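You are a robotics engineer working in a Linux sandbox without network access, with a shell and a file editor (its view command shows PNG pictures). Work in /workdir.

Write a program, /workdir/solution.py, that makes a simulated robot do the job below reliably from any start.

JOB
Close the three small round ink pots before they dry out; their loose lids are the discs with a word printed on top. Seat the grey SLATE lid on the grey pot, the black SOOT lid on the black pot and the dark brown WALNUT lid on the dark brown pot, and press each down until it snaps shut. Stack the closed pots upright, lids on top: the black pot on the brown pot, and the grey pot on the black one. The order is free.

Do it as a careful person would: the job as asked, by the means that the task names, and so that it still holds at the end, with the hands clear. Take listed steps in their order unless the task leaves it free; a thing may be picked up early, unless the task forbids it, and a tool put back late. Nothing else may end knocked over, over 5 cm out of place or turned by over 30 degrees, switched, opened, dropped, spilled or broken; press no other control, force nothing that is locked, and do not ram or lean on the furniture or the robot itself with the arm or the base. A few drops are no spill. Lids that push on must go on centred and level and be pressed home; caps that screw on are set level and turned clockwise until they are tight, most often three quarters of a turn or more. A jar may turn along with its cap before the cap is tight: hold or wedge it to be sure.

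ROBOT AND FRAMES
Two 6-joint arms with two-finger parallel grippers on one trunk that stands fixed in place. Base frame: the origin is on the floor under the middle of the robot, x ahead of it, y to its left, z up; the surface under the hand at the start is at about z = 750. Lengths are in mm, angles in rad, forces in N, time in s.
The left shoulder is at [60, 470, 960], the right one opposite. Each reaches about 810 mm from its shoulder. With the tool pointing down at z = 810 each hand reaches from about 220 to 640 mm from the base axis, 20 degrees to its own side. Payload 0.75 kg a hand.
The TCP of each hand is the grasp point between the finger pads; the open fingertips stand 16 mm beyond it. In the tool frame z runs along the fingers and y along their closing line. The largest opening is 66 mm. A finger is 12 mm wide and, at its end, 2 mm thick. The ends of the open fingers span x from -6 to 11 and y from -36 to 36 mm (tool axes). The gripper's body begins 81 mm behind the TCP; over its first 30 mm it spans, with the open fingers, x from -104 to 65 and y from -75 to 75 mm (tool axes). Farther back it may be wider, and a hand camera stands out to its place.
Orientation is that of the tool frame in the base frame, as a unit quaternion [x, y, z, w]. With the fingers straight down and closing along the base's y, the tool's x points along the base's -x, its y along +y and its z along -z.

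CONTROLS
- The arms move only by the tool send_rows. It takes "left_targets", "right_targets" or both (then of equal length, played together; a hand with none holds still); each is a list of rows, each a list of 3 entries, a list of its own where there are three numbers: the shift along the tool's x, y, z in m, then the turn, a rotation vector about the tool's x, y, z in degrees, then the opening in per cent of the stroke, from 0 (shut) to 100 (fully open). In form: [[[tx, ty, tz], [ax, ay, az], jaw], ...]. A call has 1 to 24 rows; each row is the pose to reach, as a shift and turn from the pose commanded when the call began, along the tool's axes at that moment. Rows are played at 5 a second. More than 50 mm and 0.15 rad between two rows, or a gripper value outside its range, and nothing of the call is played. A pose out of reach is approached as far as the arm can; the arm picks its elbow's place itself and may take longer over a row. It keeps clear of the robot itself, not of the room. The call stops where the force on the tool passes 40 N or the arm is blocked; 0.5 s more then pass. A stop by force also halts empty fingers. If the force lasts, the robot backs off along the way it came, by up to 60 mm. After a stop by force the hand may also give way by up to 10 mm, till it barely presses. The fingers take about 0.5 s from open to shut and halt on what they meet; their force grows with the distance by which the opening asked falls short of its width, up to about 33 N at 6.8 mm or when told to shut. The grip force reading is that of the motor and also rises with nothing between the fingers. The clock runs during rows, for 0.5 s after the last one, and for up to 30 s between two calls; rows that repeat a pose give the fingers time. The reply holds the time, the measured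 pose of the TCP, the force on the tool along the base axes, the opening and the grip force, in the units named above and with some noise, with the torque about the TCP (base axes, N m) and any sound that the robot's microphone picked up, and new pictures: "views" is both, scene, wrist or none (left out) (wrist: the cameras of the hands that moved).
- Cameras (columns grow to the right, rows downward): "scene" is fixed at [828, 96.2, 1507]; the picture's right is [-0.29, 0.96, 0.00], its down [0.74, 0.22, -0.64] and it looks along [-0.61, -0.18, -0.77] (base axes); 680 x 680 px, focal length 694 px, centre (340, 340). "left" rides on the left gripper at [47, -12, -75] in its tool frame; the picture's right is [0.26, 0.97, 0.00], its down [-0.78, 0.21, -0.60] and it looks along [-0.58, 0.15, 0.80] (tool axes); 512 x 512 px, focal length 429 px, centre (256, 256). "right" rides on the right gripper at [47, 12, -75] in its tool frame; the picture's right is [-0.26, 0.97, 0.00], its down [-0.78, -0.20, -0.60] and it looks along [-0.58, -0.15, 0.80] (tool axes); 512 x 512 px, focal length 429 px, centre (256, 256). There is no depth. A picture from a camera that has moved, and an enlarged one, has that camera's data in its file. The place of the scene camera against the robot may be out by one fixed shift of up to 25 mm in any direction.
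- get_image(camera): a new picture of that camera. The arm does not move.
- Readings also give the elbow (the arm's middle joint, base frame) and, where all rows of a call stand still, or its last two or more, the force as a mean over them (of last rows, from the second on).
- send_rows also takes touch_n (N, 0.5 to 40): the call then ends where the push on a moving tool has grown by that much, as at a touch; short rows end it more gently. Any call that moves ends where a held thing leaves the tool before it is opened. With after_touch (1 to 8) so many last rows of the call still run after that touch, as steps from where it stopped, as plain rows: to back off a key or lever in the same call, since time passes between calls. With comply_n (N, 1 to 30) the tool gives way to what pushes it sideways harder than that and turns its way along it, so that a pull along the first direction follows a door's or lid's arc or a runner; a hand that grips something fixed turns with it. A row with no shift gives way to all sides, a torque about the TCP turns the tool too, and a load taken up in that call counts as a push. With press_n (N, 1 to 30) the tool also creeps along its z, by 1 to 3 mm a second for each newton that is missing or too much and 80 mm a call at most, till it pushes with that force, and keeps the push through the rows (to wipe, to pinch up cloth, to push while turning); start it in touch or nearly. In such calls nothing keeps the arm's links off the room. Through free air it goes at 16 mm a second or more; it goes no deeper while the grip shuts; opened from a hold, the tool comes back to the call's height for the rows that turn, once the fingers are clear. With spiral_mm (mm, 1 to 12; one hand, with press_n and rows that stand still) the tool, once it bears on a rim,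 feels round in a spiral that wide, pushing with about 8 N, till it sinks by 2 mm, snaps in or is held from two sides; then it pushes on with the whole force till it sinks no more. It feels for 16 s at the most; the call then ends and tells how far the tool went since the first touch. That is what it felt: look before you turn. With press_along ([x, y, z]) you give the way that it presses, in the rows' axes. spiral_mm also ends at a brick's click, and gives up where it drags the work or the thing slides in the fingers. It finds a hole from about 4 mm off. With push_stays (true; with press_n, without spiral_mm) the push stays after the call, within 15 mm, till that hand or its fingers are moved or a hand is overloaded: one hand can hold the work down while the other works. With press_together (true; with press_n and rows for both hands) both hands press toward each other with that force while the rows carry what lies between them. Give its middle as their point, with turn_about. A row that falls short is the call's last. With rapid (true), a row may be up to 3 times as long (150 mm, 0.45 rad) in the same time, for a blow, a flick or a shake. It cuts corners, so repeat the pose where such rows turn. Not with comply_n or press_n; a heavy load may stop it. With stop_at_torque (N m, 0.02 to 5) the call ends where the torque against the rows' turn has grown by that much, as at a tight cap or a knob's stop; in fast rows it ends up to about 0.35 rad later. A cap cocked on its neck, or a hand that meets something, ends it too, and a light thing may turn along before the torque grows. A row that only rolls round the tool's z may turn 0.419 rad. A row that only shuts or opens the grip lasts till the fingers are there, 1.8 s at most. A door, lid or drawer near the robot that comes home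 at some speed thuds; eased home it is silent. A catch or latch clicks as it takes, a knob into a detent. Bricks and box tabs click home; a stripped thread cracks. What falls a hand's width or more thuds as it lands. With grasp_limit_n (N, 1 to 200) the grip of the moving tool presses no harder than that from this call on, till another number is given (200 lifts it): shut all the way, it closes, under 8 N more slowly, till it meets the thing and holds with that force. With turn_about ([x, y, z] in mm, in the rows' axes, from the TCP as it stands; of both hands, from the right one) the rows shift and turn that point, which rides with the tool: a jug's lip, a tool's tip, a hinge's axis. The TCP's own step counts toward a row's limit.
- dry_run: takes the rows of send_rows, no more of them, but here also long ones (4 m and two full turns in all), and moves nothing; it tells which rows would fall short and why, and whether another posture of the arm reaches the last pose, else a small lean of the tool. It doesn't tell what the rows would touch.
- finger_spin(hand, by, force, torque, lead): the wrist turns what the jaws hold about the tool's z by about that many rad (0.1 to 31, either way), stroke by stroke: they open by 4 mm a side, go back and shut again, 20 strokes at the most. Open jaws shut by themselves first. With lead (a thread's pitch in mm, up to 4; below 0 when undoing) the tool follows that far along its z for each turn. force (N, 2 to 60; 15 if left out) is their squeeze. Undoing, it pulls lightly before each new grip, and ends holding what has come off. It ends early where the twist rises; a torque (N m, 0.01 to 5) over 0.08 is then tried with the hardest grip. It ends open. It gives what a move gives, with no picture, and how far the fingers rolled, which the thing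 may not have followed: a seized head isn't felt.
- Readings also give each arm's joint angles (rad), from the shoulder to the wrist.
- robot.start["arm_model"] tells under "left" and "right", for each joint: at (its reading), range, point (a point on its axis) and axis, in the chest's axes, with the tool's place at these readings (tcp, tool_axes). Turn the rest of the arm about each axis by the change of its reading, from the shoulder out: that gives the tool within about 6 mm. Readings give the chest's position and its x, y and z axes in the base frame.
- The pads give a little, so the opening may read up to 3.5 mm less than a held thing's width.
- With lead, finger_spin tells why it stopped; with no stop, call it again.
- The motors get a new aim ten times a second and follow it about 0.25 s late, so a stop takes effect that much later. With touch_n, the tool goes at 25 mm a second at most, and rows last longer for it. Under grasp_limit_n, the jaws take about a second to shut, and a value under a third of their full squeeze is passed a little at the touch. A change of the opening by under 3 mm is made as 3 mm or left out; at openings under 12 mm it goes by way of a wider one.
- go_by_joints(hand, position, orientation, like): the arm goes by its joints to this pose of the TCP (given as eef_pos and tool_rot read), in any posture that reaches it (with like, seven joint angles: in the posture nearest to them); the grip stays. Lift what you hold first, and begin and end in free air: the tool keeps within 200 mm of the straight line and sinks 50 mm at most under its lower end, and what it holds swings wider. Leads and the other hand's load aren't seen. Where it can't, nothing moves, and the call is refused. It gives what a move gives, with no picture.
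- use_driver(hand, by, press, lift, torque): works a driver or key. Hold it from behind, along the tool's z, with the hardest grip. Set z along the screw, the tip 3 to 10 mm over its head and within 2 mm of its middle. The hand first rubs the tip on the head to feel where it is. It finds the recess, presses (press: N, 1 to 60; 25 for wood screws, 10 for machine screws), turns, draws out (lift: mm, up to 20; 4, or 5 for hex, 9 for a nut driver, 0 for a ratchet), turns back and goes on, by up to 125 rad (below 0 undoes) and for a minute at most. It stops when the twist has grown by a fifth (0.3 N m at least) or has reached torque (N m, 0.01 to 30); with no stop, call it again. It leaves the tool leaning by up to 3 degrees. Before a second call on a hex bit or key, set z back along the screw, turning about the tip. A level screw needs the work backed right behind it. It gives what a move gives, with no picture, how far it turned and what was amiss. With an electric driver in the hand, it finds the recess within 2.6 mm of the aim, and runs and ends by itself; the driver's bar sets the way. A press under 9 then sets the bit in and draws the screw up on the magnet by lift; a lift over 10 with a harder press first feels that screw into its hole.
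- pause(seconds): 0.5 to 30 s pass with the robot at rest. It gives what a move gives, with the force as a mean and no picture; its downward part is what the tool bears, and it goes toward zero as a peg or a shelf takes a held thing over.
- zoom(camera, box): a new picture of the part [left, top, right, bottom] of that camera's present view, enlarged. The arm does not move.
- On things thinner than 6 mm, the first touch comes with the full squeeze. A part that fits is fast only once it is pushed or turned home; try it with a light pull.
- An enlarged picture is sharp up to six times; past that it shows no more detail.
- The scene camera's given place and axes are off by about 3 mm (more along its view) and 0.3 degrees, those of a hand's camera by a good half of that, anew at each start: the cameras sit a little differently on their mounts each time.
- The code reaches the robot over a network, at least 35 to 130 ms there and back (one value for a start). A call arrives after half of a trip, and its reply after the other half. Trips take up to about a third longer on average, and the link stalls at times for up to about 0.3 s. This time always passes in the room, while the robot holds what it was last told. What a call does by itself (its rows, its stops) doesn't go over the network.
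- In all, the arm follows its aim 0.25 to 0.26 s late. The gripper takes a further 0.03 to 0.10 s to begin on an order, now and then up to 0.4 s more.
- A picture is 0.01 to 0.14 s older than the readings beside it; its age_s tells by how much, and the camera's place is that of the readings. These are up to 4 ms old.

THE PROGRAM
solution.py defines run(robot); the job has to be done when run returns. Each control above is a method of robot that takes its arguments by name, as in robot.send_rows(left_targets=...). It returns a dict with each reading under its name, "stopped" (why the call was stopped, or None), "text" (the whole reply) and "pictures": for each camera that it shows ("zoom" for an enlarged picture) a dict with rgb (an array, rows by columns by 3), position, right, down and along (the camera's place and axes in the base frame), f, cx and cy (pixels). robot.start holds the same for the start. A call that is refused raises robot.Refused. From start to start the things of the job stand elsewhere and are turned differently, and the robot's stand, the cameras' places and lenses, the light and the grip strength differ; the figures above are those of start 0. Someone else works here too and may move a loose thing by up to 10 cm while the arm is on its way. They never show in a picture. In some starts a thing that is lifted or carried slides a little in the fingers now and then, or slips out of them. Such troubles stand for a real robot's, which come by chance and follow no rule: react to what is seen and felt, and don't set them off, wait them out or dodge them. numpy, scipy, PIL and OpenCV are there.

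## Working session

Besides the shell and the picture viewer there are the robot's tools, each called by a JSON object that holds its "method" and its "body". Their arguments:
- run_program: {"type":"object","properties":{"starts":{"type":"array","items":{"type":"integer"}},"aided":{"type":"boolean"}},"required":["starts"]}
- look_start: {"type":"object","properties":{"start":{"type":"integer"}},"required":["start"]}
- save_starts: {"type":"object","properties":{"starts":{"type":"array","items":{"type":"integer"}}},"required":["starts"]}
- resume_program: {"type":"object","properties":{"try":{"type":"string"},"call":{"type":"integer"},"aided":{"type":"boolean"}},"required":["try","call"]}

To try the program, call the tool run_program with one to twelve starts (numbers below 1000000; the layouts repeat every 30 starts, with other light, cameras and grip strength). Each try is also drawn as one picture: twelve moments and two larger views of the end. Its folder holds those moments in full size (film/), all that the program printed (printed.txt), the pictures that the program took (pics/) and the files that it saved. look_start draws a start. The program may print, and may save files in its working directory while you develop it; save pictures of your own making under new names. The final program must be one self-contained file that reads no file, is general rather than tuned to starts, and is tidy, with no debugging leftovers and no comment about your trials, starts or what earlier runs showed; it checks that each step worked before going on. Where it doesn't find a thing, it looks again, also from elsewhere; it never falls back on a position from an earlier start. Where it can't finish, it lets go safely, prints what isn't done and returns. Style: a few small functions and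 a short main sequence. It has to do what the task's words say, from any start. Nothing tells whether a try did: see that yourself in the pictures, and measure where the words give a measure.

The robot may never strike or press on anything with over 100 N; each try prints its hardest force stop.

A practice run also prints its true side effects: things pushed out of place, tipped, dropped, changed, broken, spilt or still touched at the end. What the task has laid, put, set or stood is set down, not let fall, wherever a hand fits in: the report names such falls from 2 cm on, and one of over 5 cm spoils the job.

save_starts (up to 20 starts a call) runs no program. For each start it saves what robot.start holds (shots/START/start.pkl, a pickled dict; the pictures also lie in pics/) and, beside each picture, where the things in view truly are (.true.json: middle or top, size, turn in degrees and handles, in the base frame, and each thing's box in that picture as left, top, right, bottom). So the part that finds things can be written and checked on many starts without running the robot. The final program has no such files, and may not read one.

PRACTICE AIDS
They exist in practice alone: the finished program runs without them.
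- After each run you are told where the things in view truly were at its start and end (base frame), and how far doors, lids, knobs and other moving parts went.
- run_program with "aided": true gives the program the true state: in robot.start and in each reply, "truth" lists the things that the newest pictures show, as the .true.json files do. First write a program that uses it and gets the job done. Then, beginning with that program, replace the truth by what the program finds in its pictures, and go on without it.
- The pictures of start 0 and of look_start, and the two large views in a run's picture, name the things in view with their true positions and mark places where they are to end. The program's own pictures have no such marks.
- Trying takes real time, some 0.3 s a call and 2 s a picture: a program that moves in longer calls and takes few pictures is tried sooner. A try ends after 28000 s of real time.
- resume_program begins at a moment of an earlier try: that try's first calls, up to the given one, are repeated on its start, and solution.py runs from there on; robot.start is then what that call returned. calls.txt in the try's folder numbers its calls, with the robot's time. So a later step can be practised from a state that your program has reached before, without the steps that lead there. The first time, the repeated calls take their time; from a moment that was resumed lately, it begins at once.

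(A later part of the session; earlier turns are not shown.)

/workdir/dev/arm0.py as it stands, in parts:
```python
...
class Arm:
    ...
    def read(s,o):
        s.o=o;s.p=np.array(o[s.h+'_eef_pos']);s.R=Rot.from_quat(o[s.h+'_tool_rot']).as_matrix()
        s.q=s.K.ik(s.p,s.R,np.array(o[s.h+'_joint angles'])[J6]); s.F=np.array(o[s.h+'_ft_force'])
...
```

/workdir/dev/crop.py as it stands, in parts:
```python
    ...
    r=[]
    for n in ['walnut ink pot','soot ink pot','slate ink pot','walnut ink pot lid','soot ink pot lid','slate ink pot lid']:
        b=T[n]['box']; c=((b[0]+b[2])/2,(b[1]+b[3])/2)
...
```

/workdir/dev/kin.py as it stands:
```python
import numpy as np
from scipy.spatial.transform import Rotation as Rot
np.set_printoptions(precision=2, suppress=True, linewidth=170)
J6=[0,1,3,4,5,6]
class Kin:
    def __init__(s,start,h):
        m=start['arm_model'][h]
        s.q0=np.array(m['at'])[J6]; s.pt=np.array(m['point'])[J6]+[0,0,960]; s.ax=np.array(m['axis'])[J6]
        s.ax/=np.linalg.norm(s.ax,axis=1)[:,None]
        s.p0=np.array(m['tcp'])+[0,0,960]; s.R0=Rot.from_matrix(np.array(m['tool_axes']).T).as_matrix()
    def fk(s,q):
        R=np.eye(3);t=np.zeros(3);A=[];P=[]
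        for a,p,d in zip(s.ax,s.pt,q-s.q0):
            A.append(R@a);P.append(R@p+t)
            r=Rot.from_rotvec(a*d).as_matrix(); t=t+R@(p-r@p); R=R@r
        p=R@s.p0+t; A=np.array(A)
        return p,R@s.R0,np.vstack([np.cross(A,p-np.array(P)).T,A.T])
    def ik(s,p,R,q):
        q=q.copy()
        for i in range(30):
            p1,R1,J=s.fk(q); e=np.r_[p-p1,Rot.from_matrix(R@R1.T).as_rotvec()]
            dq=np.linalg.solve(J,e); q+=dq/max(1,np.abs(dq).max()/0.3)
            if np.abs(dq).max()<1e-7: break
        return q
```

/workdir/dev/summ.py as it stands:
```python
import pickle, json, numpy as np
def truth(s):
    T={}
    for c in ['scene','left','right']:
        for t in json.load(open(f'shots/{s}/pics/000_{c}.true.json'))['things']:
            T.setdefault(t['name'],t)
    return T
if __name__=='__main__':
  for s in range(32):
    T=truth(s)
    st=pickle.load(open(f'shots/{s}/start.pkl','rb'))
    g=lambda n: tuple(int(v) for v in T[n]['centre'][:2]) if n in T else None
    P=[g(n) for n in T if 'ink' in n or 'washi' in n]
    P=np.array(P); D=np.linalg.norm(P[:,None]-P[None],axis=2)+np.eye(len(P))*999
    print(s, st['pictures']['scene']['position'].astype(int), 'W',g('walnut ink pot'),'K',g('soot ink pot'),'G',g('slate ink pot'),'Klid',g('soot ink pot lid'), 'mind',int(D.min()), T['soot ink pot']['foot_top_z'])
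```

```bash
cd /workdir; cat > dev/vis0.py <<'E'
import numpy as np, cv2
from scipy.spatial.transform import Rotation as Rot
UP=np.array([0,0,1.])
def pot(R,H): return np.array([(R,0),(R,H-6.1),(R-2.2,H-1.4),(R-3.7,H)])
def lid(R): return np.array([(R,0),(R,6.2),(R-.8,7)])
SHAPE={'walnut ink pot':pot(21.5,16),'soot ink pot':pot(21.5,18),'slate ink pot':pot(20.5,14),'walnut ink pot lid':lid(22),'soot ink pot lid':lid(22),'slate ink pot lid':lid(21)}
class View:
    def __init__(s,pic,like=None):
        l=like or pic
        s.pos=np.array(l['position'],float); s.R=Rot.from_matrix(np.array([l['right'],l['down'],l['along']]).T).as_matrix()
        s.f=pic['f']; s.c=np.array([pic['cx'],pic['cy']])-0.5; s.rgb=pic['rgb']
        s.im=cv2.GaussianBlur(pic['rgb'].astype(np.float32),(0,0),0.8)
    def px(s,P):
        X=(P-s.pos)@s.R; return s.c+s.f*X[...,:2]/X[...,2:]
    def sample(s,uv):
        m=uv.reshape(-1,uv.shape[-2],2).astype(np.float32)
        return cv2.remap(s.im,m[...,0],m[...,1],cv2.INTER_CUBIC,borderMode=cv2.BORDER_REPLICATE).reshape(uv.shape[:-1]+(3,))
    def inside(s,uv,m=3): return ((uv>m)&(uv<np.array(s.im.shape[1::-1])-1-m)).all(-1)
PHI=np.linspace(0,2*np.pi,120,endpoint=False)
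def outline(prof,base,up,eye):
    a=np.cross([0,1,0],up);a/=np.linalg.norm(a);b=np.cross(up,a)
    e=np.outer(np.cos(PHI),a)+np.outer(np.sin(PHI),b)
    P=base+prof[:,0,None,None]*e+prof[:,1,None,None]*up
    d=np.diff(np.vstack([[0,prof[0,1]],prof,[0,prof[-1,1]]]),axis=0)
    N=d[:,1,None,None]*e-d[:,0,None,None]*up
    f0=((eye-P)*N[:-1]).sum(-1)>0; f1=((eye-P)*N[1:]).sum(-1)>0
    m=f0!=f1
    return P[m],np.broadcast_to(np.cross(up,e),P.shape)[m]
def normals(v,P,T):
    uv=v.px(P); t=v.px(P+0.1*T)-uv; t/=np.linalg.norm(t,axis=1)[:,None]
    return uv,t,t[:,::-1]*[1,-1]
def edges(v,uv,t,n,w):
    off=np.arange(-w-.5,w+.6,.5)
    S=np.mean([v.sample((uv+k*t)[:,None]+off[None,:,None]*n[:,None]) for k in (-1.5,0,1.5)],axis=0)
    g=np.linalg.norm(S[:,2:]-S[:,:-2],axis=2)
    return off[1:-1],g,np.linalg.norm(S,axis=2).mean(1)
def match(v,uv,t,n,sig):
    off,g,lum=edges(v,uv,t,n,np.ceil(2.5*sig+1))
    peak=(g[:,1:-1]>=g[:,:-2])&(g[:,1:-1]>g[:,2:])
    rel=g[:,1:-1]/(lum[:,None]+10)
    sc=peak*rel/(rel+0.15)*np.exp(-.5*(off[1:-1]/sig)**2)
    k=sc.argmax(1);i=np.arange(len(k));a,b,c=g[i,k],g[i,k+1],g[i,k+2]
    d=off[k+1]+.25*(a-c)/np.minimum(a-2*b+c,-1e-6)
    r=rel[i,k]*peak[i,k]
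    return np.clip(d,off[0],off[-1]),r*r/(r*r+0.05**2)*v.inside(uv)
def coarse(v,prof,base,up,rad,scales=(.9,.95,1,1.05,1.1)):
    gx=cv2.Sobel(v.im,-1,1,0,scale=1/8);gy=cv2.Sobel(v.im,-1,0,1,scale=1/8)
    P,T=outline(prof,base,up,v.pos); uv,t,n=normals(v,P[::2],T[::2]); c=v.px(base)
    size=np.ptp(uv,axis=0).max(); k=min(1,50/size)
    im=cv2.resize(v.im,None,fx=k,fy=k,interpolation=cv2.INTER_AREA); im=np.log(im+15)
    gx=cv2.Sobel(im,-1,1,0,scale=1/8);gy=cv2.Sobel(im,-1,0,1,scale=1/8)
    r=int(rad*k)+1; pad=r+200
    gx,gy=[np.pad(g,((pad,pad),(pad,pad),(0,0))) for g in (gx,gy)]
    best=(-1,)
    for sc in scales:
        q=np.rint(((c+(uv-c)*sc)+.5)*k-.5).astype(int)+pad; acc=0
        for (x,y),nn in zip(q,n):
            if x<r or y<r or x+r+1>gx.shape[1] or y+r+1>gx.shape[0]: continue
            a,b=gx[y-r:y+r+1,x-r:x+r+1],gy[y-r:y+r+1,x-r:x+r+1]
            g=np.linalg.norm(a*nn[0]+b*nn[1],axis=2)-np.linalg.norm(a*nn[1]-b*nn[0],axis=2)
            g=np.maximum(g,0); acc=acc+g/(g+.15)
        if np.ndim(acc)==0: continue
        y,x=np.unravel_index(acc.argmax(),acc.shape)
        if acc.max()>best[0]: best=(acc.max(),sc,(np.array([x,y])-r)/k)
    if best[0]<0: return None,0
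    z=((base-v.pos)@v.R)[2]/best[1]
    return v.pos+v.R@np.r_[(c+best[2]-v.c)/v.f,1]*z,best[0]/len(uv)
def fit(v,prof,base,up,tilt_sd=1e-4,sigs=(4,3,2,2,1.5,1,1,1),zsd=1e3):
    up0=up.copy();z0=base[2]
    for sig in sigs:
        P,T=outline(prof,base,up,v.pos); uv,t,n=normals(v,P,T)
        d,w=match(v,uv,t,n,sig)
        G=np.stack([((v.px(P+.01*e)-uv)*n).sum(1)/.01 for e in np.eye(3)],1)
        J=np.c_[G,np.cross(P-base,G)[:,:2]]; x=np.zeros(5)
        pr=np.diag([1e-6,1e-6,1/zsd**2,1/tilt_sd**2,1/tilt_sd**2]); x0=np.r_[0,0,z0-base[2],np.cross(up,up0)[:2]]
        for i in range(4):
            ww=w/(1+((d-J@x)/(.5*sig))**2)**2
            H=J.T@(J*ww[:,None])+pr
            x=np.linalg.solve(H,J.T@(ww*d)+pr@x0)
        base=base+x[:3]; up=Rot.from_rotvec(np.r_[x[3:],0]).apply(up)
    return base,up,ww.mean(),H
def draw(v,prof,base,up,im=None,col=(0,255,0)):
    if im is None: im=(255*(v.rgb/255.)**.6).astype(np.uint8).copy()
    P,T=outline(prof,base,up,v.pos)
    for u in v.px(P)[::2]: cv2.circle(im,tuple(np.rint(u*8).astype(int)),8,col,-1,cv2.LINE_AA,3)
    return im
E
cat > dev/a3.py <<'E'
import sys; sys.path.insert(0,'dev')
from kin import *
from vis0 import *
import pickle, glob
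from summ import truth
for s in range(0,12):
    st=pickle.load(open(f'shots/{s}/start.pkl','rb'))
    t=''
    for h in ['left','right']:
        v=View(st['pictures'][h]); R=Rot.from_quat(st[h+'_tool_rot']).as_matrix()
        t+=f" {R.T@(v.pos-st[h+'_eef_pos'])} {R.T@v.R[:,2]} {v.f} {v.c}"
    print(s,t)
acc={}; rr=np.arange(-6,1.5,.1); zz=np.arange(-2,21,.1)
for s in [2,5,17]:
    st,zs,log=pickle.load(open(f'runs/004_start{s}/log.pkl','rb')); T=truth(s)
    for n in SHAPE:
        v=View(zs[n]['pictures']['zoom'],st['pictures']['scene']); c=np.r_[T[n]['centre'][:2],750]
        b,sc=coarse(v,SHAPE[n],c,UP,150); b,u,q,H=fit(v,SHAPE[n],b,UP)
        ray=(b-v.pos); b2=v.pos+ray*(750-v.pos[2])/ray[2]
        print(s,n,round(sc,2),round(q,2),b-c,b2-c,'elev',np.degrees(np.arcsin(-ray[2]/np.linalg.norm(ray))).round())
E
python3 dev/a3.py
```

```text
0  [ 47.43 -12.58 -75.97] [-0.58  0.15  0.8 ] 429.3 [255.5 255.5] [ 47.35  13.   -74.52] [-0.58 -0.15  0.8 ] 429.3 [255.5 255.5]
1  [ 46.58 -12.64 -75.56] [-0.58  0.15  0.8 ] 429.3 [255.5 255.5] [ 47.33  11.69 -74.83] [-0.58 -0.15  0.8 ] 429.3 [255.5 255.5]
2  [ 46.88 -12.59 -75.53] [-0.58  0.15  0.8 ] 429.3 [255.5 255.5] [ 46.78  12.21 -75.12] [-0.58 -0.15  0.8 ] 429.3 [255.5 255.5]
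3  [ 47.33 -12.73 -75.92] [-0.58  0.15  0.8 ] 429.3 [255.5 255.5] [ 47.88  12.69 -74.88] [-0.58 -0.15  0.8 ] 429.3 [255.5 255.5]
4  [ 46.83 -12.64 -75.81] [-0.58  0.15  0.8 ] 429.3 [255.5 255.5] [ 46.85  12.   -74.82] [-0.58 -0.15  0.8 ] 429.3 [255.5 255.5]
5  [ 46.55 -12.54 -75.75] [-0.58  0.15  0.8 ] 429.3 [255.5 255.5] [ 47.13  12.04 -74.91] [-0.58 -0.15  0.8 ] 429.3 [255.5 255.5]
6  [ 46.83 -12.39 -75.54] [-0.58  0.15  0.8 ] 429.3 [255.5 255.5] [ 46.57  12.14 -74.94] [-0.58 -0.15  0.8 ] 429.3 [255.5 255.5]
7  [ 47.58 -12.34 -75.5 ] [-0.58  0.15  0.8 ] 429.3 [255.5 255.5] [ 47.32  12.94 -74.95] [-0.58 -0.15  0.8 ] 429.3 [255.5 255.5]
8  [ 47.16 -12.59 -75.89] [-0.58  0.15  0.8 ] 429.3 [255.5 255.5] [ 47.27  11.9  -74.72] [-0.58 -0.15  0.8 ] 429.3 [255.5 255.5]
9  [ 47.28 -12.88 -75.68] [-0.58  0.15  0.8 ] 429.3 [255.5 255.5] [ 47.57  12.59 -74.82] [-0.57 -0.15  0.8 ] 429.3 [255.5 255.5]
10  [ 47.23 -13.19 -76.03] [-0.58  0.15  0.8 ] 429.3 [255.5 255.5] [ 47.95  12.7  -74.92] [-0.58 -0.15  0.8 ] 429.3 [255.5 255.5]
11  [ 47.56 -12.64 -75.66] [-0.58  0.15  0.8 ] 429.3 [255.5 255.5] [ 47.92  12.75 -74.79] [-0.58 -0.15  0.8 ] 429.3 [255.5 255.5]
2 walnut ink pot 0.66 0.32 [ 1.29 -2.35  3.47] [-0.42 -3.07  0.  ] elev 62.0
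2 soot ink pot 0.73 0.27 [ 1.13 -3.44  3.62] [-0.66 -4.62  0.  ] elev 59.0
2 slate ink pot 0.7 0.33 [-0.74 -7.56  3.57] [-2.7  -9.88  0.  ] elev 50.0
2 walnut ink pot lid 0.61 0.24 [12.37  1.29 21.06] [-2.41 -0.86  0.  ] elev 55.0
2 soot ink pot lid 0.69 0.62 [ 4.89 -0.32 12.54] [-3.94 -4.45  0.  ] elev 52.0
2 slate ink pot lid 0.7 0.55 [ 4.53 -0.72 13.48] [-4.99 -8.22  0.  ] elev 48.0
5 walnut ink pot 0.69 0.36 [-13.13   7.01 -20.83] [-0.27  0.59  0.  ] elev 55.0
5 soot ink pot 0.74 0.38 [-14.54   2.3  -20.11] [-1.4 -0.6  0. ] elev 56.0
5 slate ink pot 0.58 0.4 [-6.65 -2.29 -7.56] [-2.19 -2.07  0.  ] elev 59.0
5 walnut ink pot lid 0.74 0.64 [0.37 0.21 2.21] [-1.24  0.77  0.  ] elev 52.0
5 soot ink pot lid 0.69 0.68 [ 0.39 -0.68  3.47] [-2.14 -0.32  0.  ] elev 54.0
5 slate ink pot lid 0.66 0.28 [-37.07  -3.75 -48.25] [-1.84 -1.56  0.  ] elev 54.0
17 walnut ink pot 0.59 0.5 [ 5.65 37.22  0.43] [ 5.65 37.98  0.  ] elev 29.0
17 soot ink pot 0.37 0.19 [ 20.87 132.71 -67.82] [10.23 30.07  0.  ] elev 33.0
17 slate ink pot 0.71 0.46 [ 7.7  17.49  3.84] [ 8.51 21.95  0.  ] elev 40.0
17 walnut ink pot lid 0.55 0.25 [  4.3   65.23 -16.62] [ 4.49 37.16  0.  ] elev 31.0
17 soot ink pot lid 0.28 0.15 [ 12.36  61.4  -59.86] [ 12.37 -22.43   0.  ] elev 36.0
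17 slate ink pot lid 0.29 0.09 [ 19.56   3.56 -34.78] [ 19.23 -37.37   0.  ] elev 40.0
```

```bash
cd /workdir; cat > dev/a4.py <<'E'
import sys; sys.path.insert(0,'dev')
from kin import *
from vis0 import *
import pickle, glob
from summ import truth
rows=[]
for s in [2,5,17]:
    st,zs,log=pickle.load(open(f'runs/004_start{s}/log.pkl','rb')); T=truth(s); r=[]
    for n in SHAPE:
        v=View(zs[n]['pictures']['zoom'],st['pictures']['scene']); c=np.r_[T[n]['centre'][:2],750]
        b,sc=coarse(v,SHAPE[n],c,UP,150); b,u,q,H=fit(v,SHAPE[n],b,UP)
        im=draw(v,SHAPE[n],b,u); cc=v.px(b+[0,0,5])
        r.append(cv2.getRectSubPix(im,(300,300),tuple(cc)))
    rows.append(np.hstack(r))
cv2.imwrite('dev/m.png',np.vstack(rows)[:,:,::-1])
E
python3 dev/a4.py
```

```text
(no output)
```

View /workdir/dev/m.png

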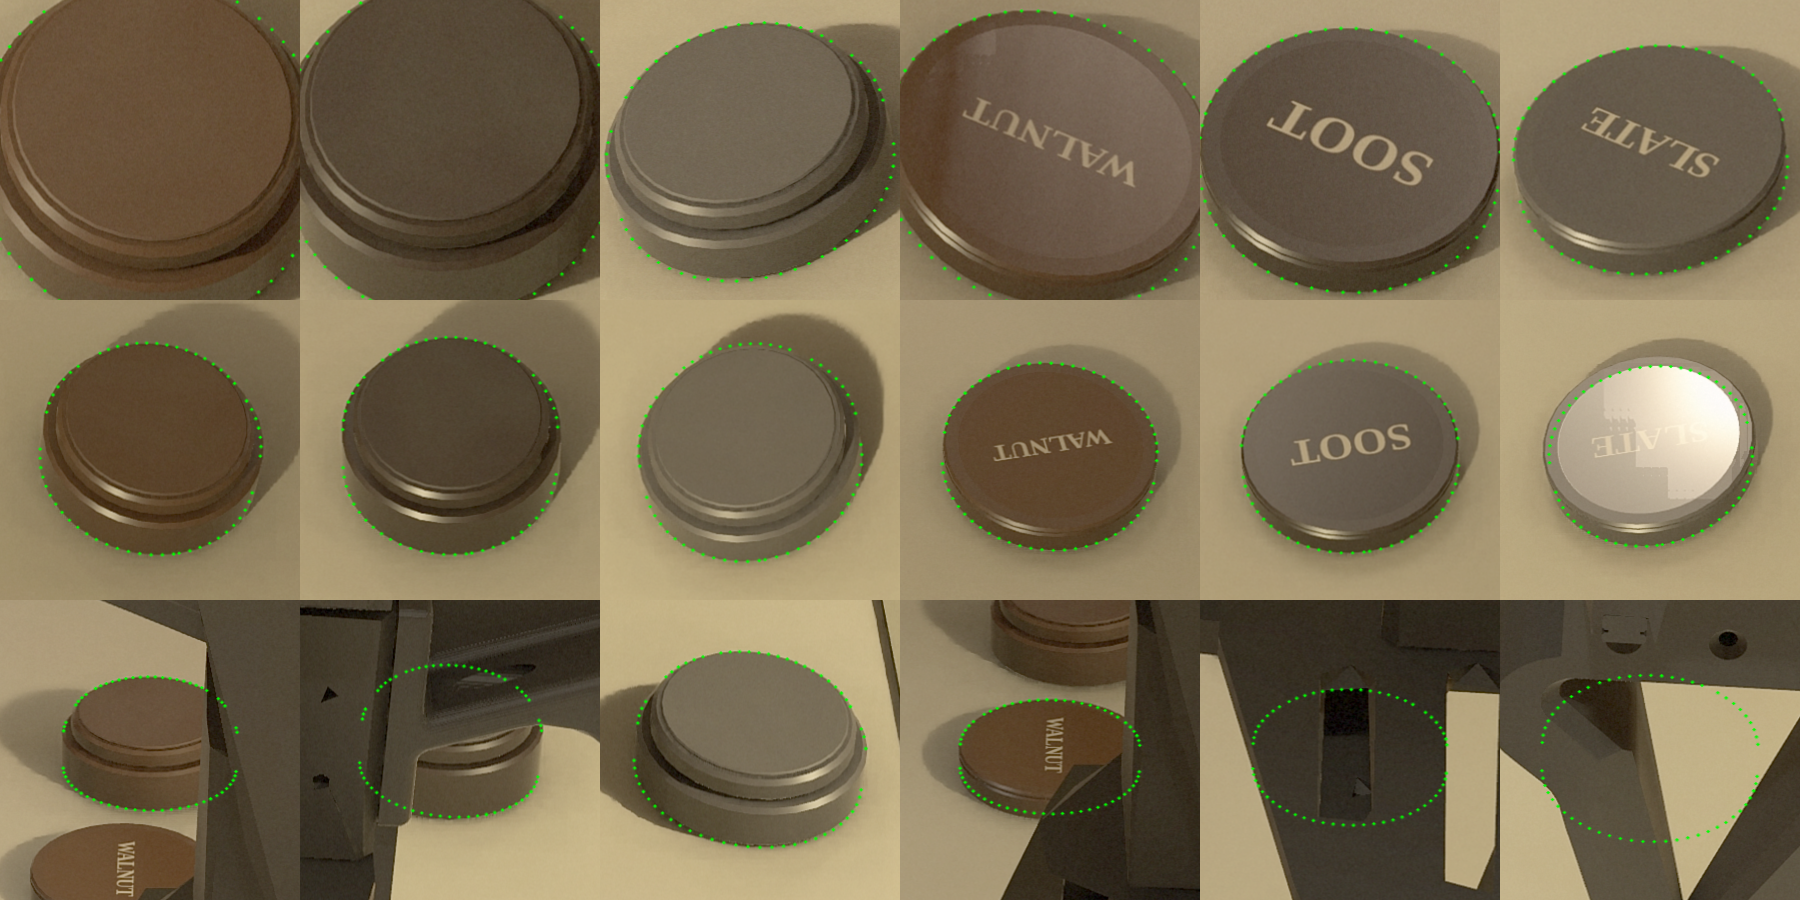

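```bash
cd /workdir; cat > dev/a5.py <<'E'
import sys; sys.path.insert(0,'dev')
from kin import *
from vis0 import *
import pickle, glob
from summ import truth
from scipy.optimize import minimize
rr=np.arange(15,24,.05); zz=np.arange(-2.5,20,.05)
def ringmap(v,b):
    gx=cv2.Sobel(np.log(v.im+20),-1,1,0,scale=1/8);gy=cv2.Sobel(np.log(v.im+20),-1,0,1,scale=1/8)
    az=np.arctan2(*(v.pos-b)[1::-1]); acc=0
    for ph in az+np.radians(np.arange(-125,126,3)):
        e=np.array([np.cos(ph),np.sin(ph),0]);T=np.cross(UP,e)
        P=b+rr[None,:,None]*e+zz[:,None,None]*UP
        uv=v.px(P).astype(np.float32); t=v.px(P+.1*T)-uv; t/=np.linalg.norm(t,axis=2)[...,None]
        a=cv2.remap(gx,uv[...,0],uv[...,1],cv2.INTER_LINEAR);c=cv2.remap(gy,uv[...,0],uv[...,1],cv2.INTER_LINEAR)
        g=np.linalg.norm(a*t[...,1:]-c*t[...,:1],axis=2)
        acc=acc+g/(g+.04)
    return acc/84
ims=[]
for s,n in [(2,'walnut ink pot'),(2,'soot ink pot'),(2,'slate ink pot'),(17,'slate ink pot'),(5,'soot ink pot'),(2,'soot ink pot lid'),(2,'slate ink pot lid'),(5,'walnut ink pot lid')]:
    st,zs,log=pickle.load(open(f'runs/004_start{s}/log.pkl','rb')); T=truth(s)
    v=View(zs[n]['pictures']['zoom'],st['pictures']['scene']); c=np.r_[T[n]['centre'][:2],750]
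    b,sc=coarse(v,SHAPE[n],c,UP,150); b,u,q,H=fit(v,SHAPE[n],b,UP)
    b=v.pos+(b-v.pos)/np.linalg.norm(b-v.pos)*np.linalg.norm(c-v.pos)
    M=ringmap(v,b); M=(np.clip((M-.15)/(M.max()-.15),0,1)**1.5*255).astype(np.uint8)
    im=cv2.applyColorMap(cv2.resize(M[::-1],None,fx=1.25,fy=2),cv2.COLORMAP_INFERNO)
    for r in range(15,24): x=int((r-15)*25); im[::4,x]=(255,255,0); cv2.putText(im,str(r),(x,12),0,.35,(255,255,255))
    for z in range(-2,20): y=int((20-z)*40)-2; im[y,::4]=(255,255,0); cv2.putText(im,str(z),(2,y),0,.4,(255,255,255))
    ims.append(im)
cv2.imwrite('dev/m.png',np.hstack(ims))
E
python3 dev/a5.py
```

```text
(no output)
```

View /workdir/dev/m.png

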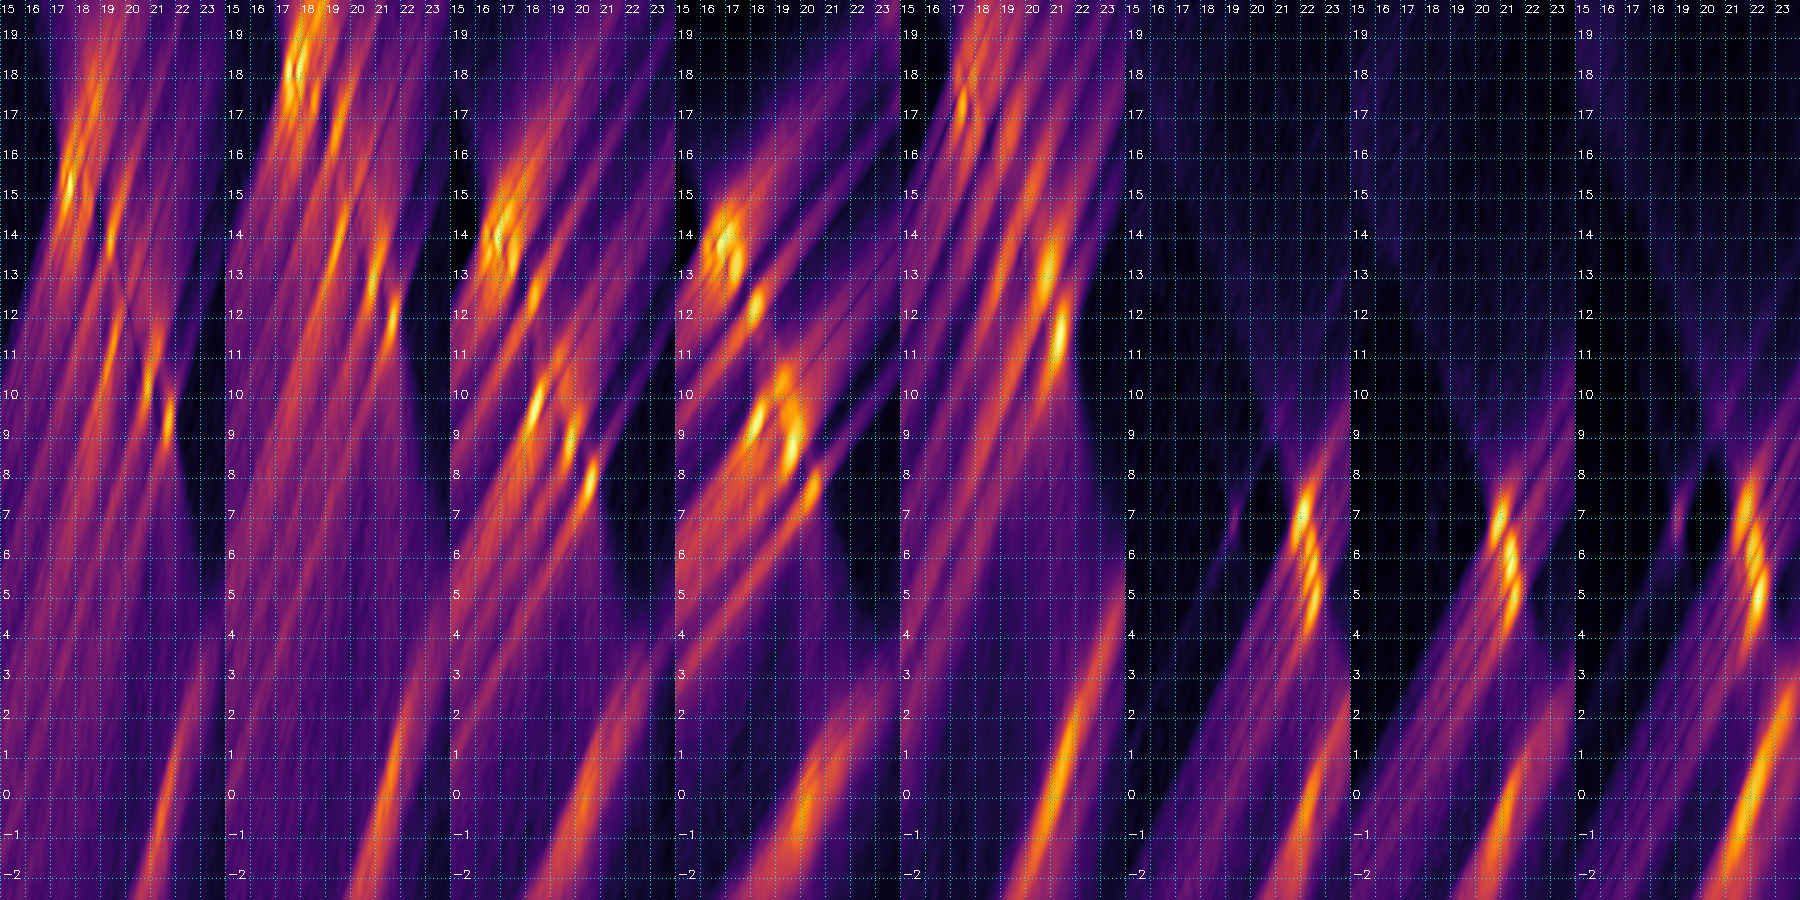

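```bash
cd /workdir; python3 - <<'E'
import re
s=open('dev/vis0.py').read()
s=s.replace("def pot(R,H): return np.array([(R,0),(R,H-6.1),(R-2.2,H-1.4),(R-3.7,H)])","def pot(R,H): return np.array([(R-.4,0),(R,1),(R,H-6.2),(R-2.2,H-1.6),(R-3.1,H-.6),(R-3.9,H)])")
s=s.replace("def lid(R): return np.array([(R,0),(R,6.2),(R-.8,7)])","def lid(R): return np.array([(R-.2,0),(R,1),(R,5),(R-.1,6),(R-.45,7)])")
s=s.replace("pot(21.5,16)","pot(21.5,15.6)").replace("lid(22)","lid(22.15)").replace("lid(21)","lid(21.15)")
open('dev/vis0.py','w').write(s)
E
cat > dev/a6.py <<'E'
import sys; sys.path.insert(0,'dev')
from kin import *
from vis0 import *
import pickle, glob
from summ import truth
def scenefit(s,folder):
    st,zs,log=pickle.load(open(f'{folder}/log.pkl','rb')); T=truth(s); out={}
    for n in SHAPE:
        v=View(zs[n]['pictures']['zoom'],st['pictures']['scene']); c=np.r_[T[n]['centre'][:2],750]
        b,sc=coarse(v,SHAPE[n],c,UP,150); b,u,q,H=fit(v,SHAPE[n],b,UP)
        b5,u5,q5,H=fit(v,SHAPE[n],b,UP,tilt_sd=.1,sigs=(2,1.5,1,1,1,1))
        print(s,n,round(sc,2),round(q,2),b-c,'5dof',round(q5,2),b5-c,np.degrees(u5[:2]))
for s in [2,5]: scenefit(s,f'runs/004_start{s}')
ims=[]
for s in [2,5]:
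    st,zs,log=pickle.load(open(f'runs/004_start{s}/log.pkl','rb')); T=truth(s)
    for l in log:
        h=l['h']
        if h not in l['o'].get('pictures',{}): continue
        v=View(l['o']['pictures'][h]); n=l['tag']; c=np.r_[T[n]['centre'][:2],750]
        b,sc=coarse(v,SHAPE[n],c,UP,70,scales=(.85,.9,.95,1,1.05,1.1,1.15)); b5,u5,q5,H=fit(v,SHAPE[n],b,UP,tilt_sd=.07,sigs=(5,4,3,3,2,2,1.5,1,1,1))
        print(s,h,n,round(np.linalg.norm(b5-v.pos)),round(sc,2),round(q5,2),b5-c,np.degrees(u5[:2]),'sd',(np.sqrt(np.diag(np.linalg.inv(H)))*[1,1,1,57,57])[2:])
        ims.append(cv2.resize(draw(v,SHAPE[n],b5,u5),(320,320),interpolation=cv2.INTER_AREA))
ims=ims[:48:2]
cv2.imwrite('dev/m.png',np.vstack([np.hstack(ims[i:i+6]) for i in range(0,24,6)])[:,:,::-1])
E
python3 dev/a6.py
```

```text
2 walnut ink pot 0.64 0.19 [-0.42 -3.12 -1.25] 5dof 0.29 [ 1.02 -2.65  1.05] [-2.58  0.2 ]
2 soot ink pot 0.71 0.45 [ 2.69 -2.57  6.61] 5dof 0.51 [ 3.27 -2.17  7.53] [-1.13 -0.8 ]
2 slate ink pot 0.69 0.42 [ 1.64 -4.81  7.82] 5dof 0.41 [ 2.34 -4.11  8.93] [-0.91  0.76]
2 walnut ink pot lid 0.62 0.37 [ 4.64  0.13 10.51] 5dof 0.53 [ 6.99  0.45 13.72] [-1.09  0.25]
2 soot ink pot lid 0.69 0.39 [ 3.3  -1.06 10.05] 5dof 0.58 [ 6.39  0.38 14.33] [-1.11  0.07]
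2 slate ink pot lid 0.7 0.4 [ 2.65 -2.21 10.5 ] 5dof 0.51 [ 4.41 -0.86 12.97] [-0.78 -0.06]
5 walnut ink pot 0.7 0.45 [-2.04  1.58 -3.03] 5dof 0.65 [-0.1   0.61 -0.22] [-1.41  0.74]
5 soot ink pot 0.74 0.45 [-4.37  0.27 -4.77] 5dof 0.67 [-3.08  0.   -3.51] [-2.36  0.42]
5 slate ink pot 0.59 0.47 [-4.2  -2.19 -4.01] 5dof 0.55 [-3.01 -2.15 -2.26] [-1.21  0.09]
5 walnut ink pot lid 0.73 0.46 [-2.64  1.23 -2.13] 5dof 0.71 [ 2.98 -0.69  5.46] [-1.14  0.43]
5 soot ink pot lid 0.67 0.47 [-0.89 -0.49  1.56] 5dof 0.7 [ 2.51 -1.    6.07] [-1.12  0.26]
5 slate ink pot lid 0.67 0.28 [-40.94  -4.1  -53.77] 5dof 0.4 [-23.41  -3.34 -29.91] [-2.5   2.04]
2 left walnut ink pot 241 0.62 0.33 [  9.39  -3.97 -24.73] [1.   0.77] sd [0.94 2.86 2.36]
2 left walnut ink pot 152 0.59 0.69 [ 1.29  2.16 -4.12] [-0.65 -1.01] sd [0.29 1.19 1.16]
2 left walnut ink pot 151 0.6 0.71 [ 1.21  2.21 -3.56] [ 0.12 -0.64] sd [0.28 1.14 1.2 ]
2 left walnut ink pot 150 0.58 0.72 [ 0.99  2.12 -3.66] [ 0.13 -1.13] sd [0.28 1.09 1.1 ]
2 left walnut ink pot 150 0.56 0.67 [ 0.88  2.16 -3.69] [ 0.14 -1.08] sd [0.29 1.1  1.17]
2 left soot ink pot 213 0.6 0.71 [ 0.13  0.51 -7.13] [ 0.49 -1.6 ] sd [0.57 1.16 1.19]
2 left soot ink pot 153 0.54 0.59 [ 0.27  0.25 -5.5 ] [ 0.81 -2.  ] sd [0.32 0.79 0.73]
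2 left walnut ink pot lid 205 0.68 0.73 [ 1.78  5.07 -2.5 ] [ 1.8  -3.62] sd [0.6  1.96 1.86]
2 left walnut ink pot lid 144 0.68 0.72 [ 1.81  2.82 -2.44] [ 0.   -2.21] sd [0.34 0.98 0.99]
2 left soot ink pot lid 211 0.76 0.79 [ 3.02  3.71 -3.63] [-0.84 -0.46] sd [0.6  1.91 1.84]
2 left soot ink pot lid 143 0.73 0.74 [ 2.14  3.13 -2.98] [-0.16 -2.  ] sd [0.32 0.9  0.92]
2 right soot ink pot 219 0.73 0.76 [ 1.28 -0.36 -4.94] [-1.06  2.71] sd [0.55 1.17 1.1 ]
2 right soot ink pot 148 0.73 0.74 [ 0.33  0.92 -2.69] [-0.8   2.85] sd [0.25 0.68 0.65]
2 right soot ink pot 145 0.75 0.71 [-0.1   1.12 -2.62] [-0.72  2.96] sd [0.24 0.62 0.61]
2 right soot ink pot 144 0.76 0.69 [-0.01  1.17 -2.49] [-0.76  2.92] sd [0.24 0.61 0.62]
2 right soot ink pot 144 0.73 0.72 [-0.39  1.25 -2.68] [-0.68  2.93] sd [0.23 0.59 0.59]
2 right slate ink pot 215 0.67 0.59 [ 4.75 -6.01 -8.66] [5.82 2.82] sd [1.   1.98 2.07]
2 right slate ink pot 155 0.67 0.41 [ 3.67 -2.39 -5.55] [ 8.11 -0.43] sd [0.68 1.57 1.82]
2 right soot ink pot lid 205 0.78 0.77 [ 3.2  -3.9   0.22] [-1.18  0.84] sd [0.6  1.89 1.85]
2 right soot ink pot lid 140 0.78 0.75 [ 2.04 -2.16  1.17] [-0.29  2.39] sd [0.32 0.82 0.83]
2 right soot ink pot lid 138 0.79 0.73 [ 2.1  -1.97  1.7 ] [-0.38  2.54] sd [0.32 0.81 0.83]
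2 right soot ink pot lid 136 0.8 0.78 [ 1.8  -1.64  1.79] [-0.19  2.55] sd [0.3 0.7 0.7]
2 right soot ink pot lid 133 0.8 0.77 [ 1.64 -1.29  1.65] [-0.22  2.47] sd [0.29 0.63 0.64]
2 right slate ink pot lid 203 0.66 0.77 [ 3.4  -6.25  0.45] [-0.17  1.9 ] sd [0.57 2.02 2.16]
2 right slate ink pot lid 142 0.68 0.72 [ 1.91 -2.56  0.74] [0.91 1.9 ] sd [0.34 1.1  1.06]
2 right slate ink pot lid 140 0.68 0.69 [ 1.85 -2.56  0.93] [0.89 2.01] sd [0.34 1.11 1.05]
2 right slate ink pot lid 140 0.7 0.71 [ 1.75 -2.43  0.94] [0.92 2.07] sd [0.33 1.07 1.01]
2 right slate ink pot lid 140 0.65 0.7 [ 1.97 -2.64  1.35] [0.94 1.91] sd [0.33 1.12 1.06]
5 left walnut ink pot 226 0.71 0.49 [ 3.27  5.13 -9.34] [ 3.46 -4.39] sd [0.76 2.54 2.41]
5 left walnut ink pot 157 0.64 0.68 [ 0.64  4.91 -8.26] [-0.56 -1.91] sd [0.3  1.66 1.54]
5 left walnut ink pot 158 0.66 0.32 [ 2.69  2.53 -6.92] [ 6.28 -7.6 ] sd [0.68 1.71 1.65]
5 left walnut ink pot 151 0.65 0.65 [ 1.39  4.07 -3.72] [-0.24 -1.85] sd [0.29 1.68 1.6 ]
5 left walnut ink pot 154 0.65 0.32 [ 3.11  2.73 -6.46] [ 6.99 -8.84] sd [0.66 1.77 1.55]
5 left soot ink pot 222 0.73 0.8 [ 8.02  6.7  -5.61] [-0.78 -3.7 ] sd [0.54 1.53 1.77]
5 left soot ink pot 160 0.68 0.76 [ 8.67  5.06 -7.28] [-0.   -3.95] sd [0.31 0.97 0.91]
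5 left soot ink pot 155 0.72 0.73 [ 7.59  5.2  -3.86] [ 0.31 -3.92] sd [0.31 0.92 0.84]
5 left soot ink pot 153 0.72 0.75 [ 7.57  4.98 -3.82] [ 0.17 -3.9 ] sd [0.29 0.89 0.85]
5 left soot ink pot 153 0.74 0.77 [ 7.83  5.29 -3.84] [ 0.2  -3.84] sd [0.28 0.89 0.8 ]
5 left walnut ink pot lid 204 0.63 0.66 [ 3.73 10.06 -2.74] [ 0.1  -3.56] sd [0.56 2.49 2.09]
5 left walnut ink pot lid 144 0.72 0.72 [ 2.36  5.73 -4.04] [ 0.45 -3.96] sd [0.34 0.89 0.95]
5 left walnut ink pot lid 141 0.7 0.75 [ 2.85  5.34 -2.01] [ 0.35 -3.99] sd [0.32 0.81 0.85]
5 left walnut ink pot lid 140 0.7 0.73 [ 2.72  5.26 -2.14] [ 0.46 -3.98] sd [0.32 0.78 0.83]
5 left walnut ink pot lid 140 0.71 0.75 [ 2.28  5.39 -2.16] [ 0.54 -4.07] sd [0.32 0.76 0.8 ]
5 left soot ink pot lid 213 0.73 0.82 [ 6.43  5.44 -4.42] [-0.51 -3.83] sd [0.66 0.85 0.85]
5 left soot ink pot lid 146 0.67 0.69 [ 6.32  4.39 -6.51] [-0.26 -4.22] sd [0.32 0.51 0.56]
5 left soot ink pot lid 140 0.59 0.64 [ 4.92  4.67 -3.54] [-0.23 -4.37] sd [0.3  0.48 0.58]
5 left soot ink pot lid 139 0.59 0.64 [ 5.07  4.64 -3.49] [-0.29 -4.34] sd [0.29 0.48 0.54]
5 left soot ink pot lid 142 0.56 0.43 [ 6.    2.64 -7.42] [ 2.66 -0.47] sd [0.49 0.74 0.67]
5 right soot ink pot 218 0.69 0.77 [-3.65  2.66 -3.66] [ 0.84 -0.26] sd [0.45 2.   1.49]
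5 right soot ink pot 147 0.74 0.73 [-1.77 -2.31 -1.81] [ 1.21 -0.36] sd [0.26 1.13 1.07]
5 right soot ink pot 142 0.73 0.72 [-1.58 -2.56 -0.74] [ 1.16 -0.39] sd [0.25 1.01 1.  ]
5 right soot ink pot 141 0.72 0.67 [-1.79 -2.53 -0.84] [ 1.25 -0.34] sd [0.26 1.03 1.08]
5 right soot ink pot 139 0.73 0.7 [-1.71 -2.53 -0.81] [1.29 0.06] sd [0.25 0.96 0.97]
5 right slate ink pot 212 0.69 0.57 [-2.48 -3.49 -6.16] [ 1.77 -3.71] sd [0.58 2.04 2.95]
5 right slate ink pot 153 0.61 0.39 [-1.16 -0.79 -7.17] [3.6  2.95] sd [0.5  1.85 2.03]
5 right slate ink pot 150 0.63 0.48 [-0.31 -0.56 -6.33] [ 1.1  -5.83] sd [0.36 1.32 1.75]
5 right slate ink pot 150 0.64 0.42 [-0.15 -0.43 -6.56] [ 1.67 -5.82] sd [0.38 1.46 1.83]
5 right slate ink pot 147 0.64 0.44 [-0.66 -0.6  -6.42] [ 0.73 -6.03] sd [0.36 1.27 1.82]
5 right walnut ink pot lid 215 0.75 0.88 [-5.96 -0.21 -2.14] [1.04 0.71] sd [0.58 0.57 0.62]
5 right walnut ink pot lid 139 0.78 0.83 [ 0.41 -2.45 -2.39] [1.12 0.74] sd [0.24 0.31 0.32]
5 right soot ink pot lid 205 0.77 0.77 [-4.65 -3.26 -0.52] [ 0.47 -0.21] sd [0.58 1.9  2.11]
5 right soot ink pot lid 141 0.81 0.71 [-2.81 -3.29 -1.91] [ 2.13 -0.03] sd [0.32 1.05 1.  ]
5 right soot ink pot lid 138 0.77 0.7 [-2.14 -2.69  0.49] [6.03 1.33] sd [0.32 0.83 0.77]
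5 right soot ink pot lid 135 0.79 0.67 [-1.84 -2.57  0.45] [6.02 1.15] sd [0.31 0.86 0.8 ]
5 right soot ink pot lid 133 0.78 0.67 [-1.86 -2.54  0.57] [5.91 1.37] sd [0.3  0.81 0.75]
5 right slate ink pot lid 206 0.63 0.76 [-5.2  -6.28 -0.79] [1.35 0.5 ] sd [0.56 2.08 2.29]
5 right slate ink pot lid 142 0.67 0.7 [-2.59 -1.84 -1.95] [2.2  0.17] sd [0.34 1.15 1.09]
```

View /workdir/dev/m.png

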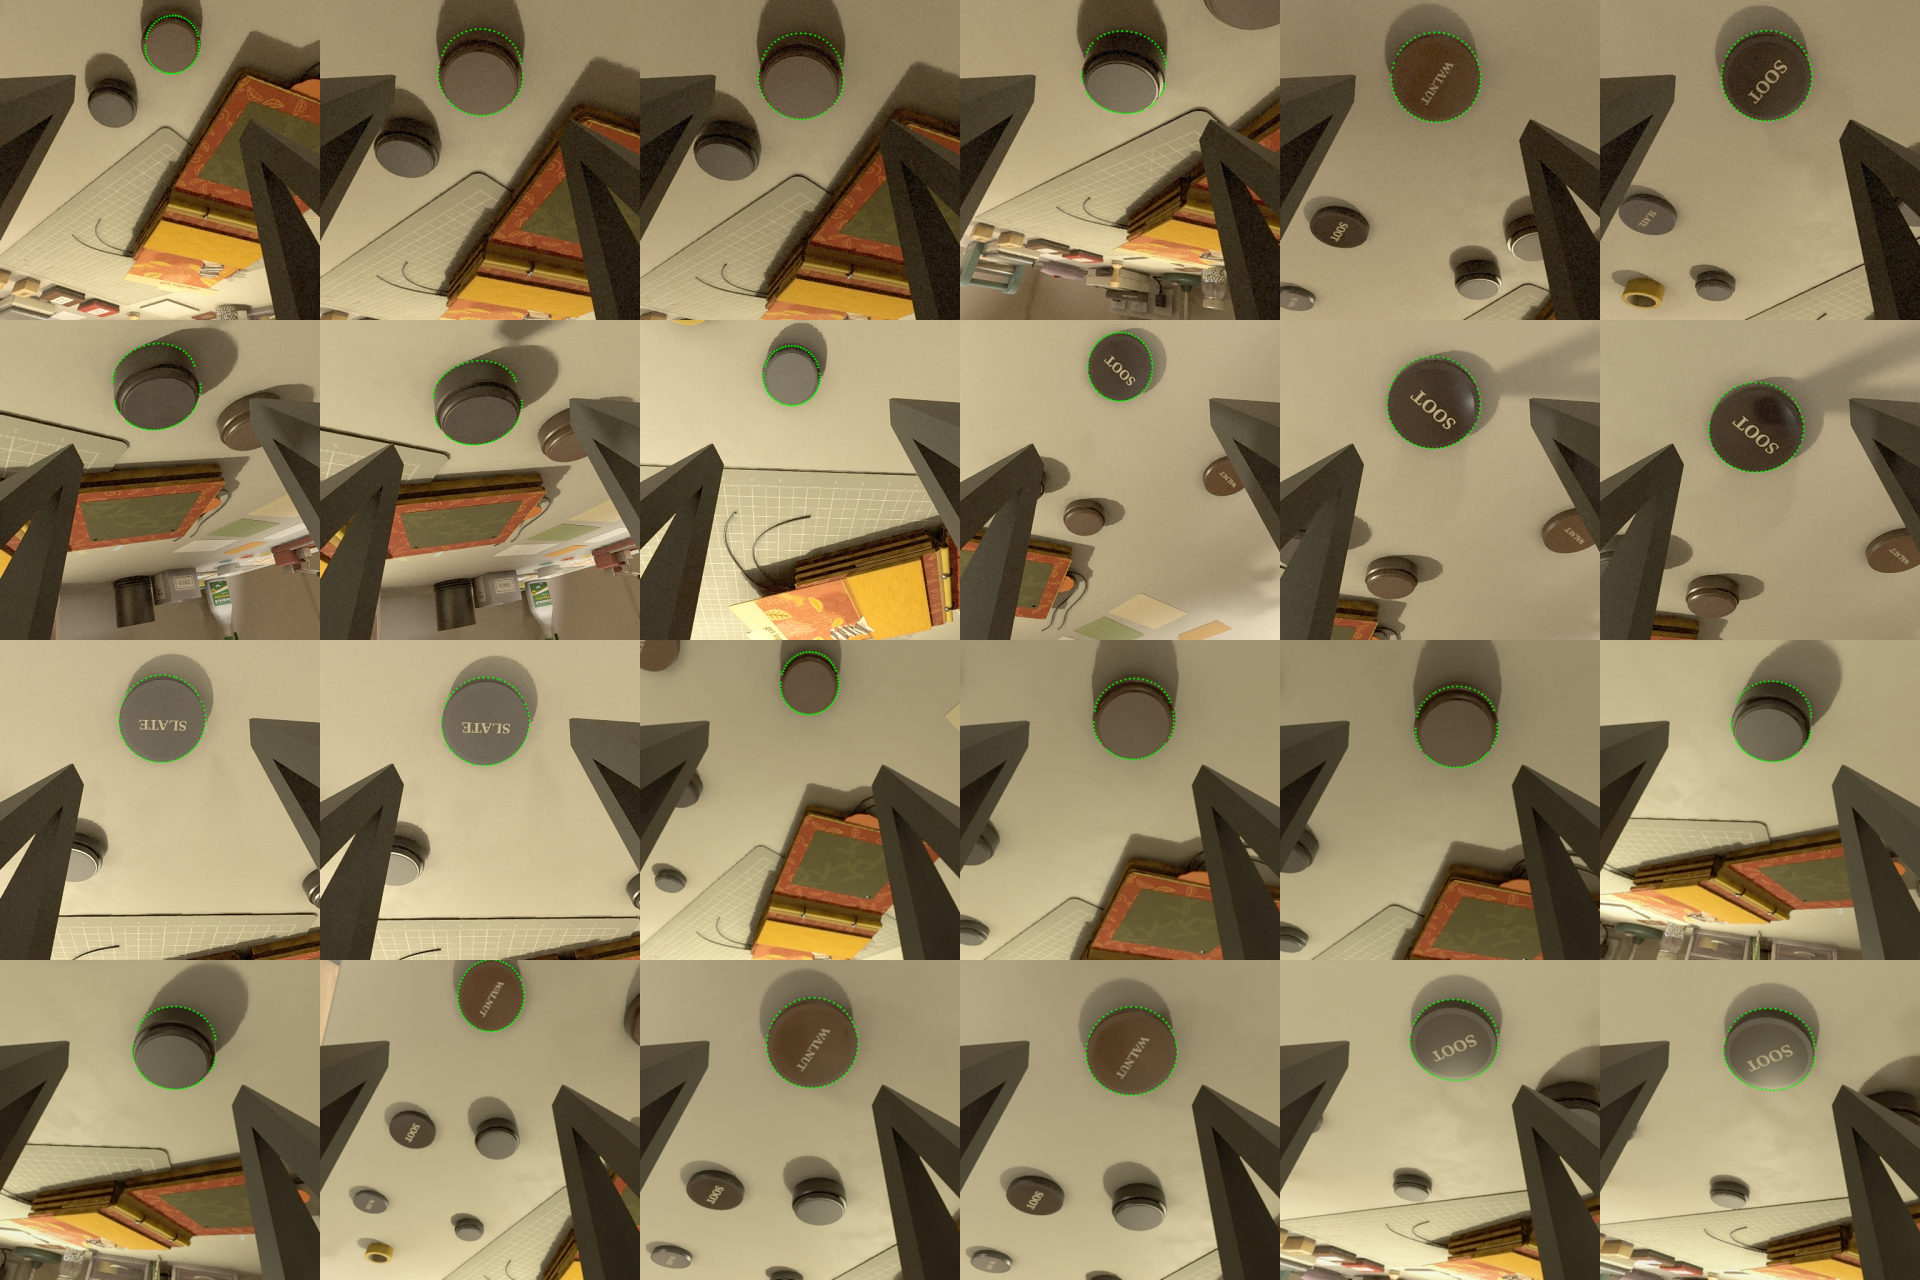

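```bash
cd /workdir; cat > dev/a7.py <<'E'
import sys; sys.path.insert(0,'dev')
from kin import *
from vis0 import *
import pickle
out,log=pickle.load(open('runs/003_start0/log.pkl','rb'))
ims=[]
for p,R,o in [log[0]]+log[-3:]:
    v=View(o['pictures']['left']); Rt=Rot.from_quat(o['left_tool_rot']).as_matrix()
    v.pos=Rt.T@(v.pos-o['left_eef_pos']); v.R=Rt.T@v.R; w=o['left_opening']; print(w,v.pos,v.R.T.round(4).tolist())
    im=cv2.resize((255*(v.rgb/255.)**.5).astype(np.uint8),None,fx=1.8,fy=1.8,interpolation=cv2.INTER_CUBIC)
    for sg in (-1,1):
        for x in (-10,-5,0,5,10):
            for z in (-20,-10,0,10,16):
                u=(v.px(np.array([x,sg*w/2,z]))+.5)*1.8-.5
                cv2.circle(im,tuple(np.rint(u).astype(int)),2,(255,0,0) if z==16 else (0,255,0) if x else (0,0,255),-1)
    ims.append(im[100:750])
    if w>60:
        for uv,sg in [((121,126),-1),((119,165),-1),((400,196),1),((381,228),1),((0,388),-1),((436,511),1)]:
            d=v.R@np.r_[(np.array(uv)-v.c)/v.f,1]
            for s2 in (-1,1):
                t=(s2*w/2-v.pos[1])/d[1]
                if t>0: print(uv,v.pos+t*d)
cv2.imwrite('dev/m.png',np.vstack([np.hstack(ims[:2]),np.hstack(ims[2:])])[:,:,::-1])
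E
python3 dev/a7.py
```

```text
65.9 [ 47.32 -12.95 -75.65] [[0.2564, 0.9666, 0.0004], [-0.7757, 0.206, -0.5966], [-0.5767, 0.1527, 0.8026]]
(121, 126) [  7.47 -32.95  16.89]
(119, 165) [ -2.62 -32.95  18.05]
(400, 196) [ 8.22 32.95 14.77]
(381, 228) [-1.85 32.95 15.81]
(0, 388) [ -6.63 -32.95 -41.22]
(436, 511) [-15.34  32.95 -45.5 ]
46.0 [ 47.19 -13.01 -75.69] [[0.2554, 0.9668, -0.0], [-0.7763, 0.205, -0.5961], [-0.5764, 0.1523, 0.8029]]
26.0 [ 47.24 -13.08 -75.88] [[0.2565, 0.9665, -0.0006], [-0.7766, 0.2057, -0.5954], [-0.5754, 0.1532, 0.8034]]
0.0 [ 47.32 -12.76 -75.83] [[0.2552, 0.9669, 0.001], [-0.7761, 0.2055, -0.5962], [-0.5767, 0.1514, 0.8028]]
```

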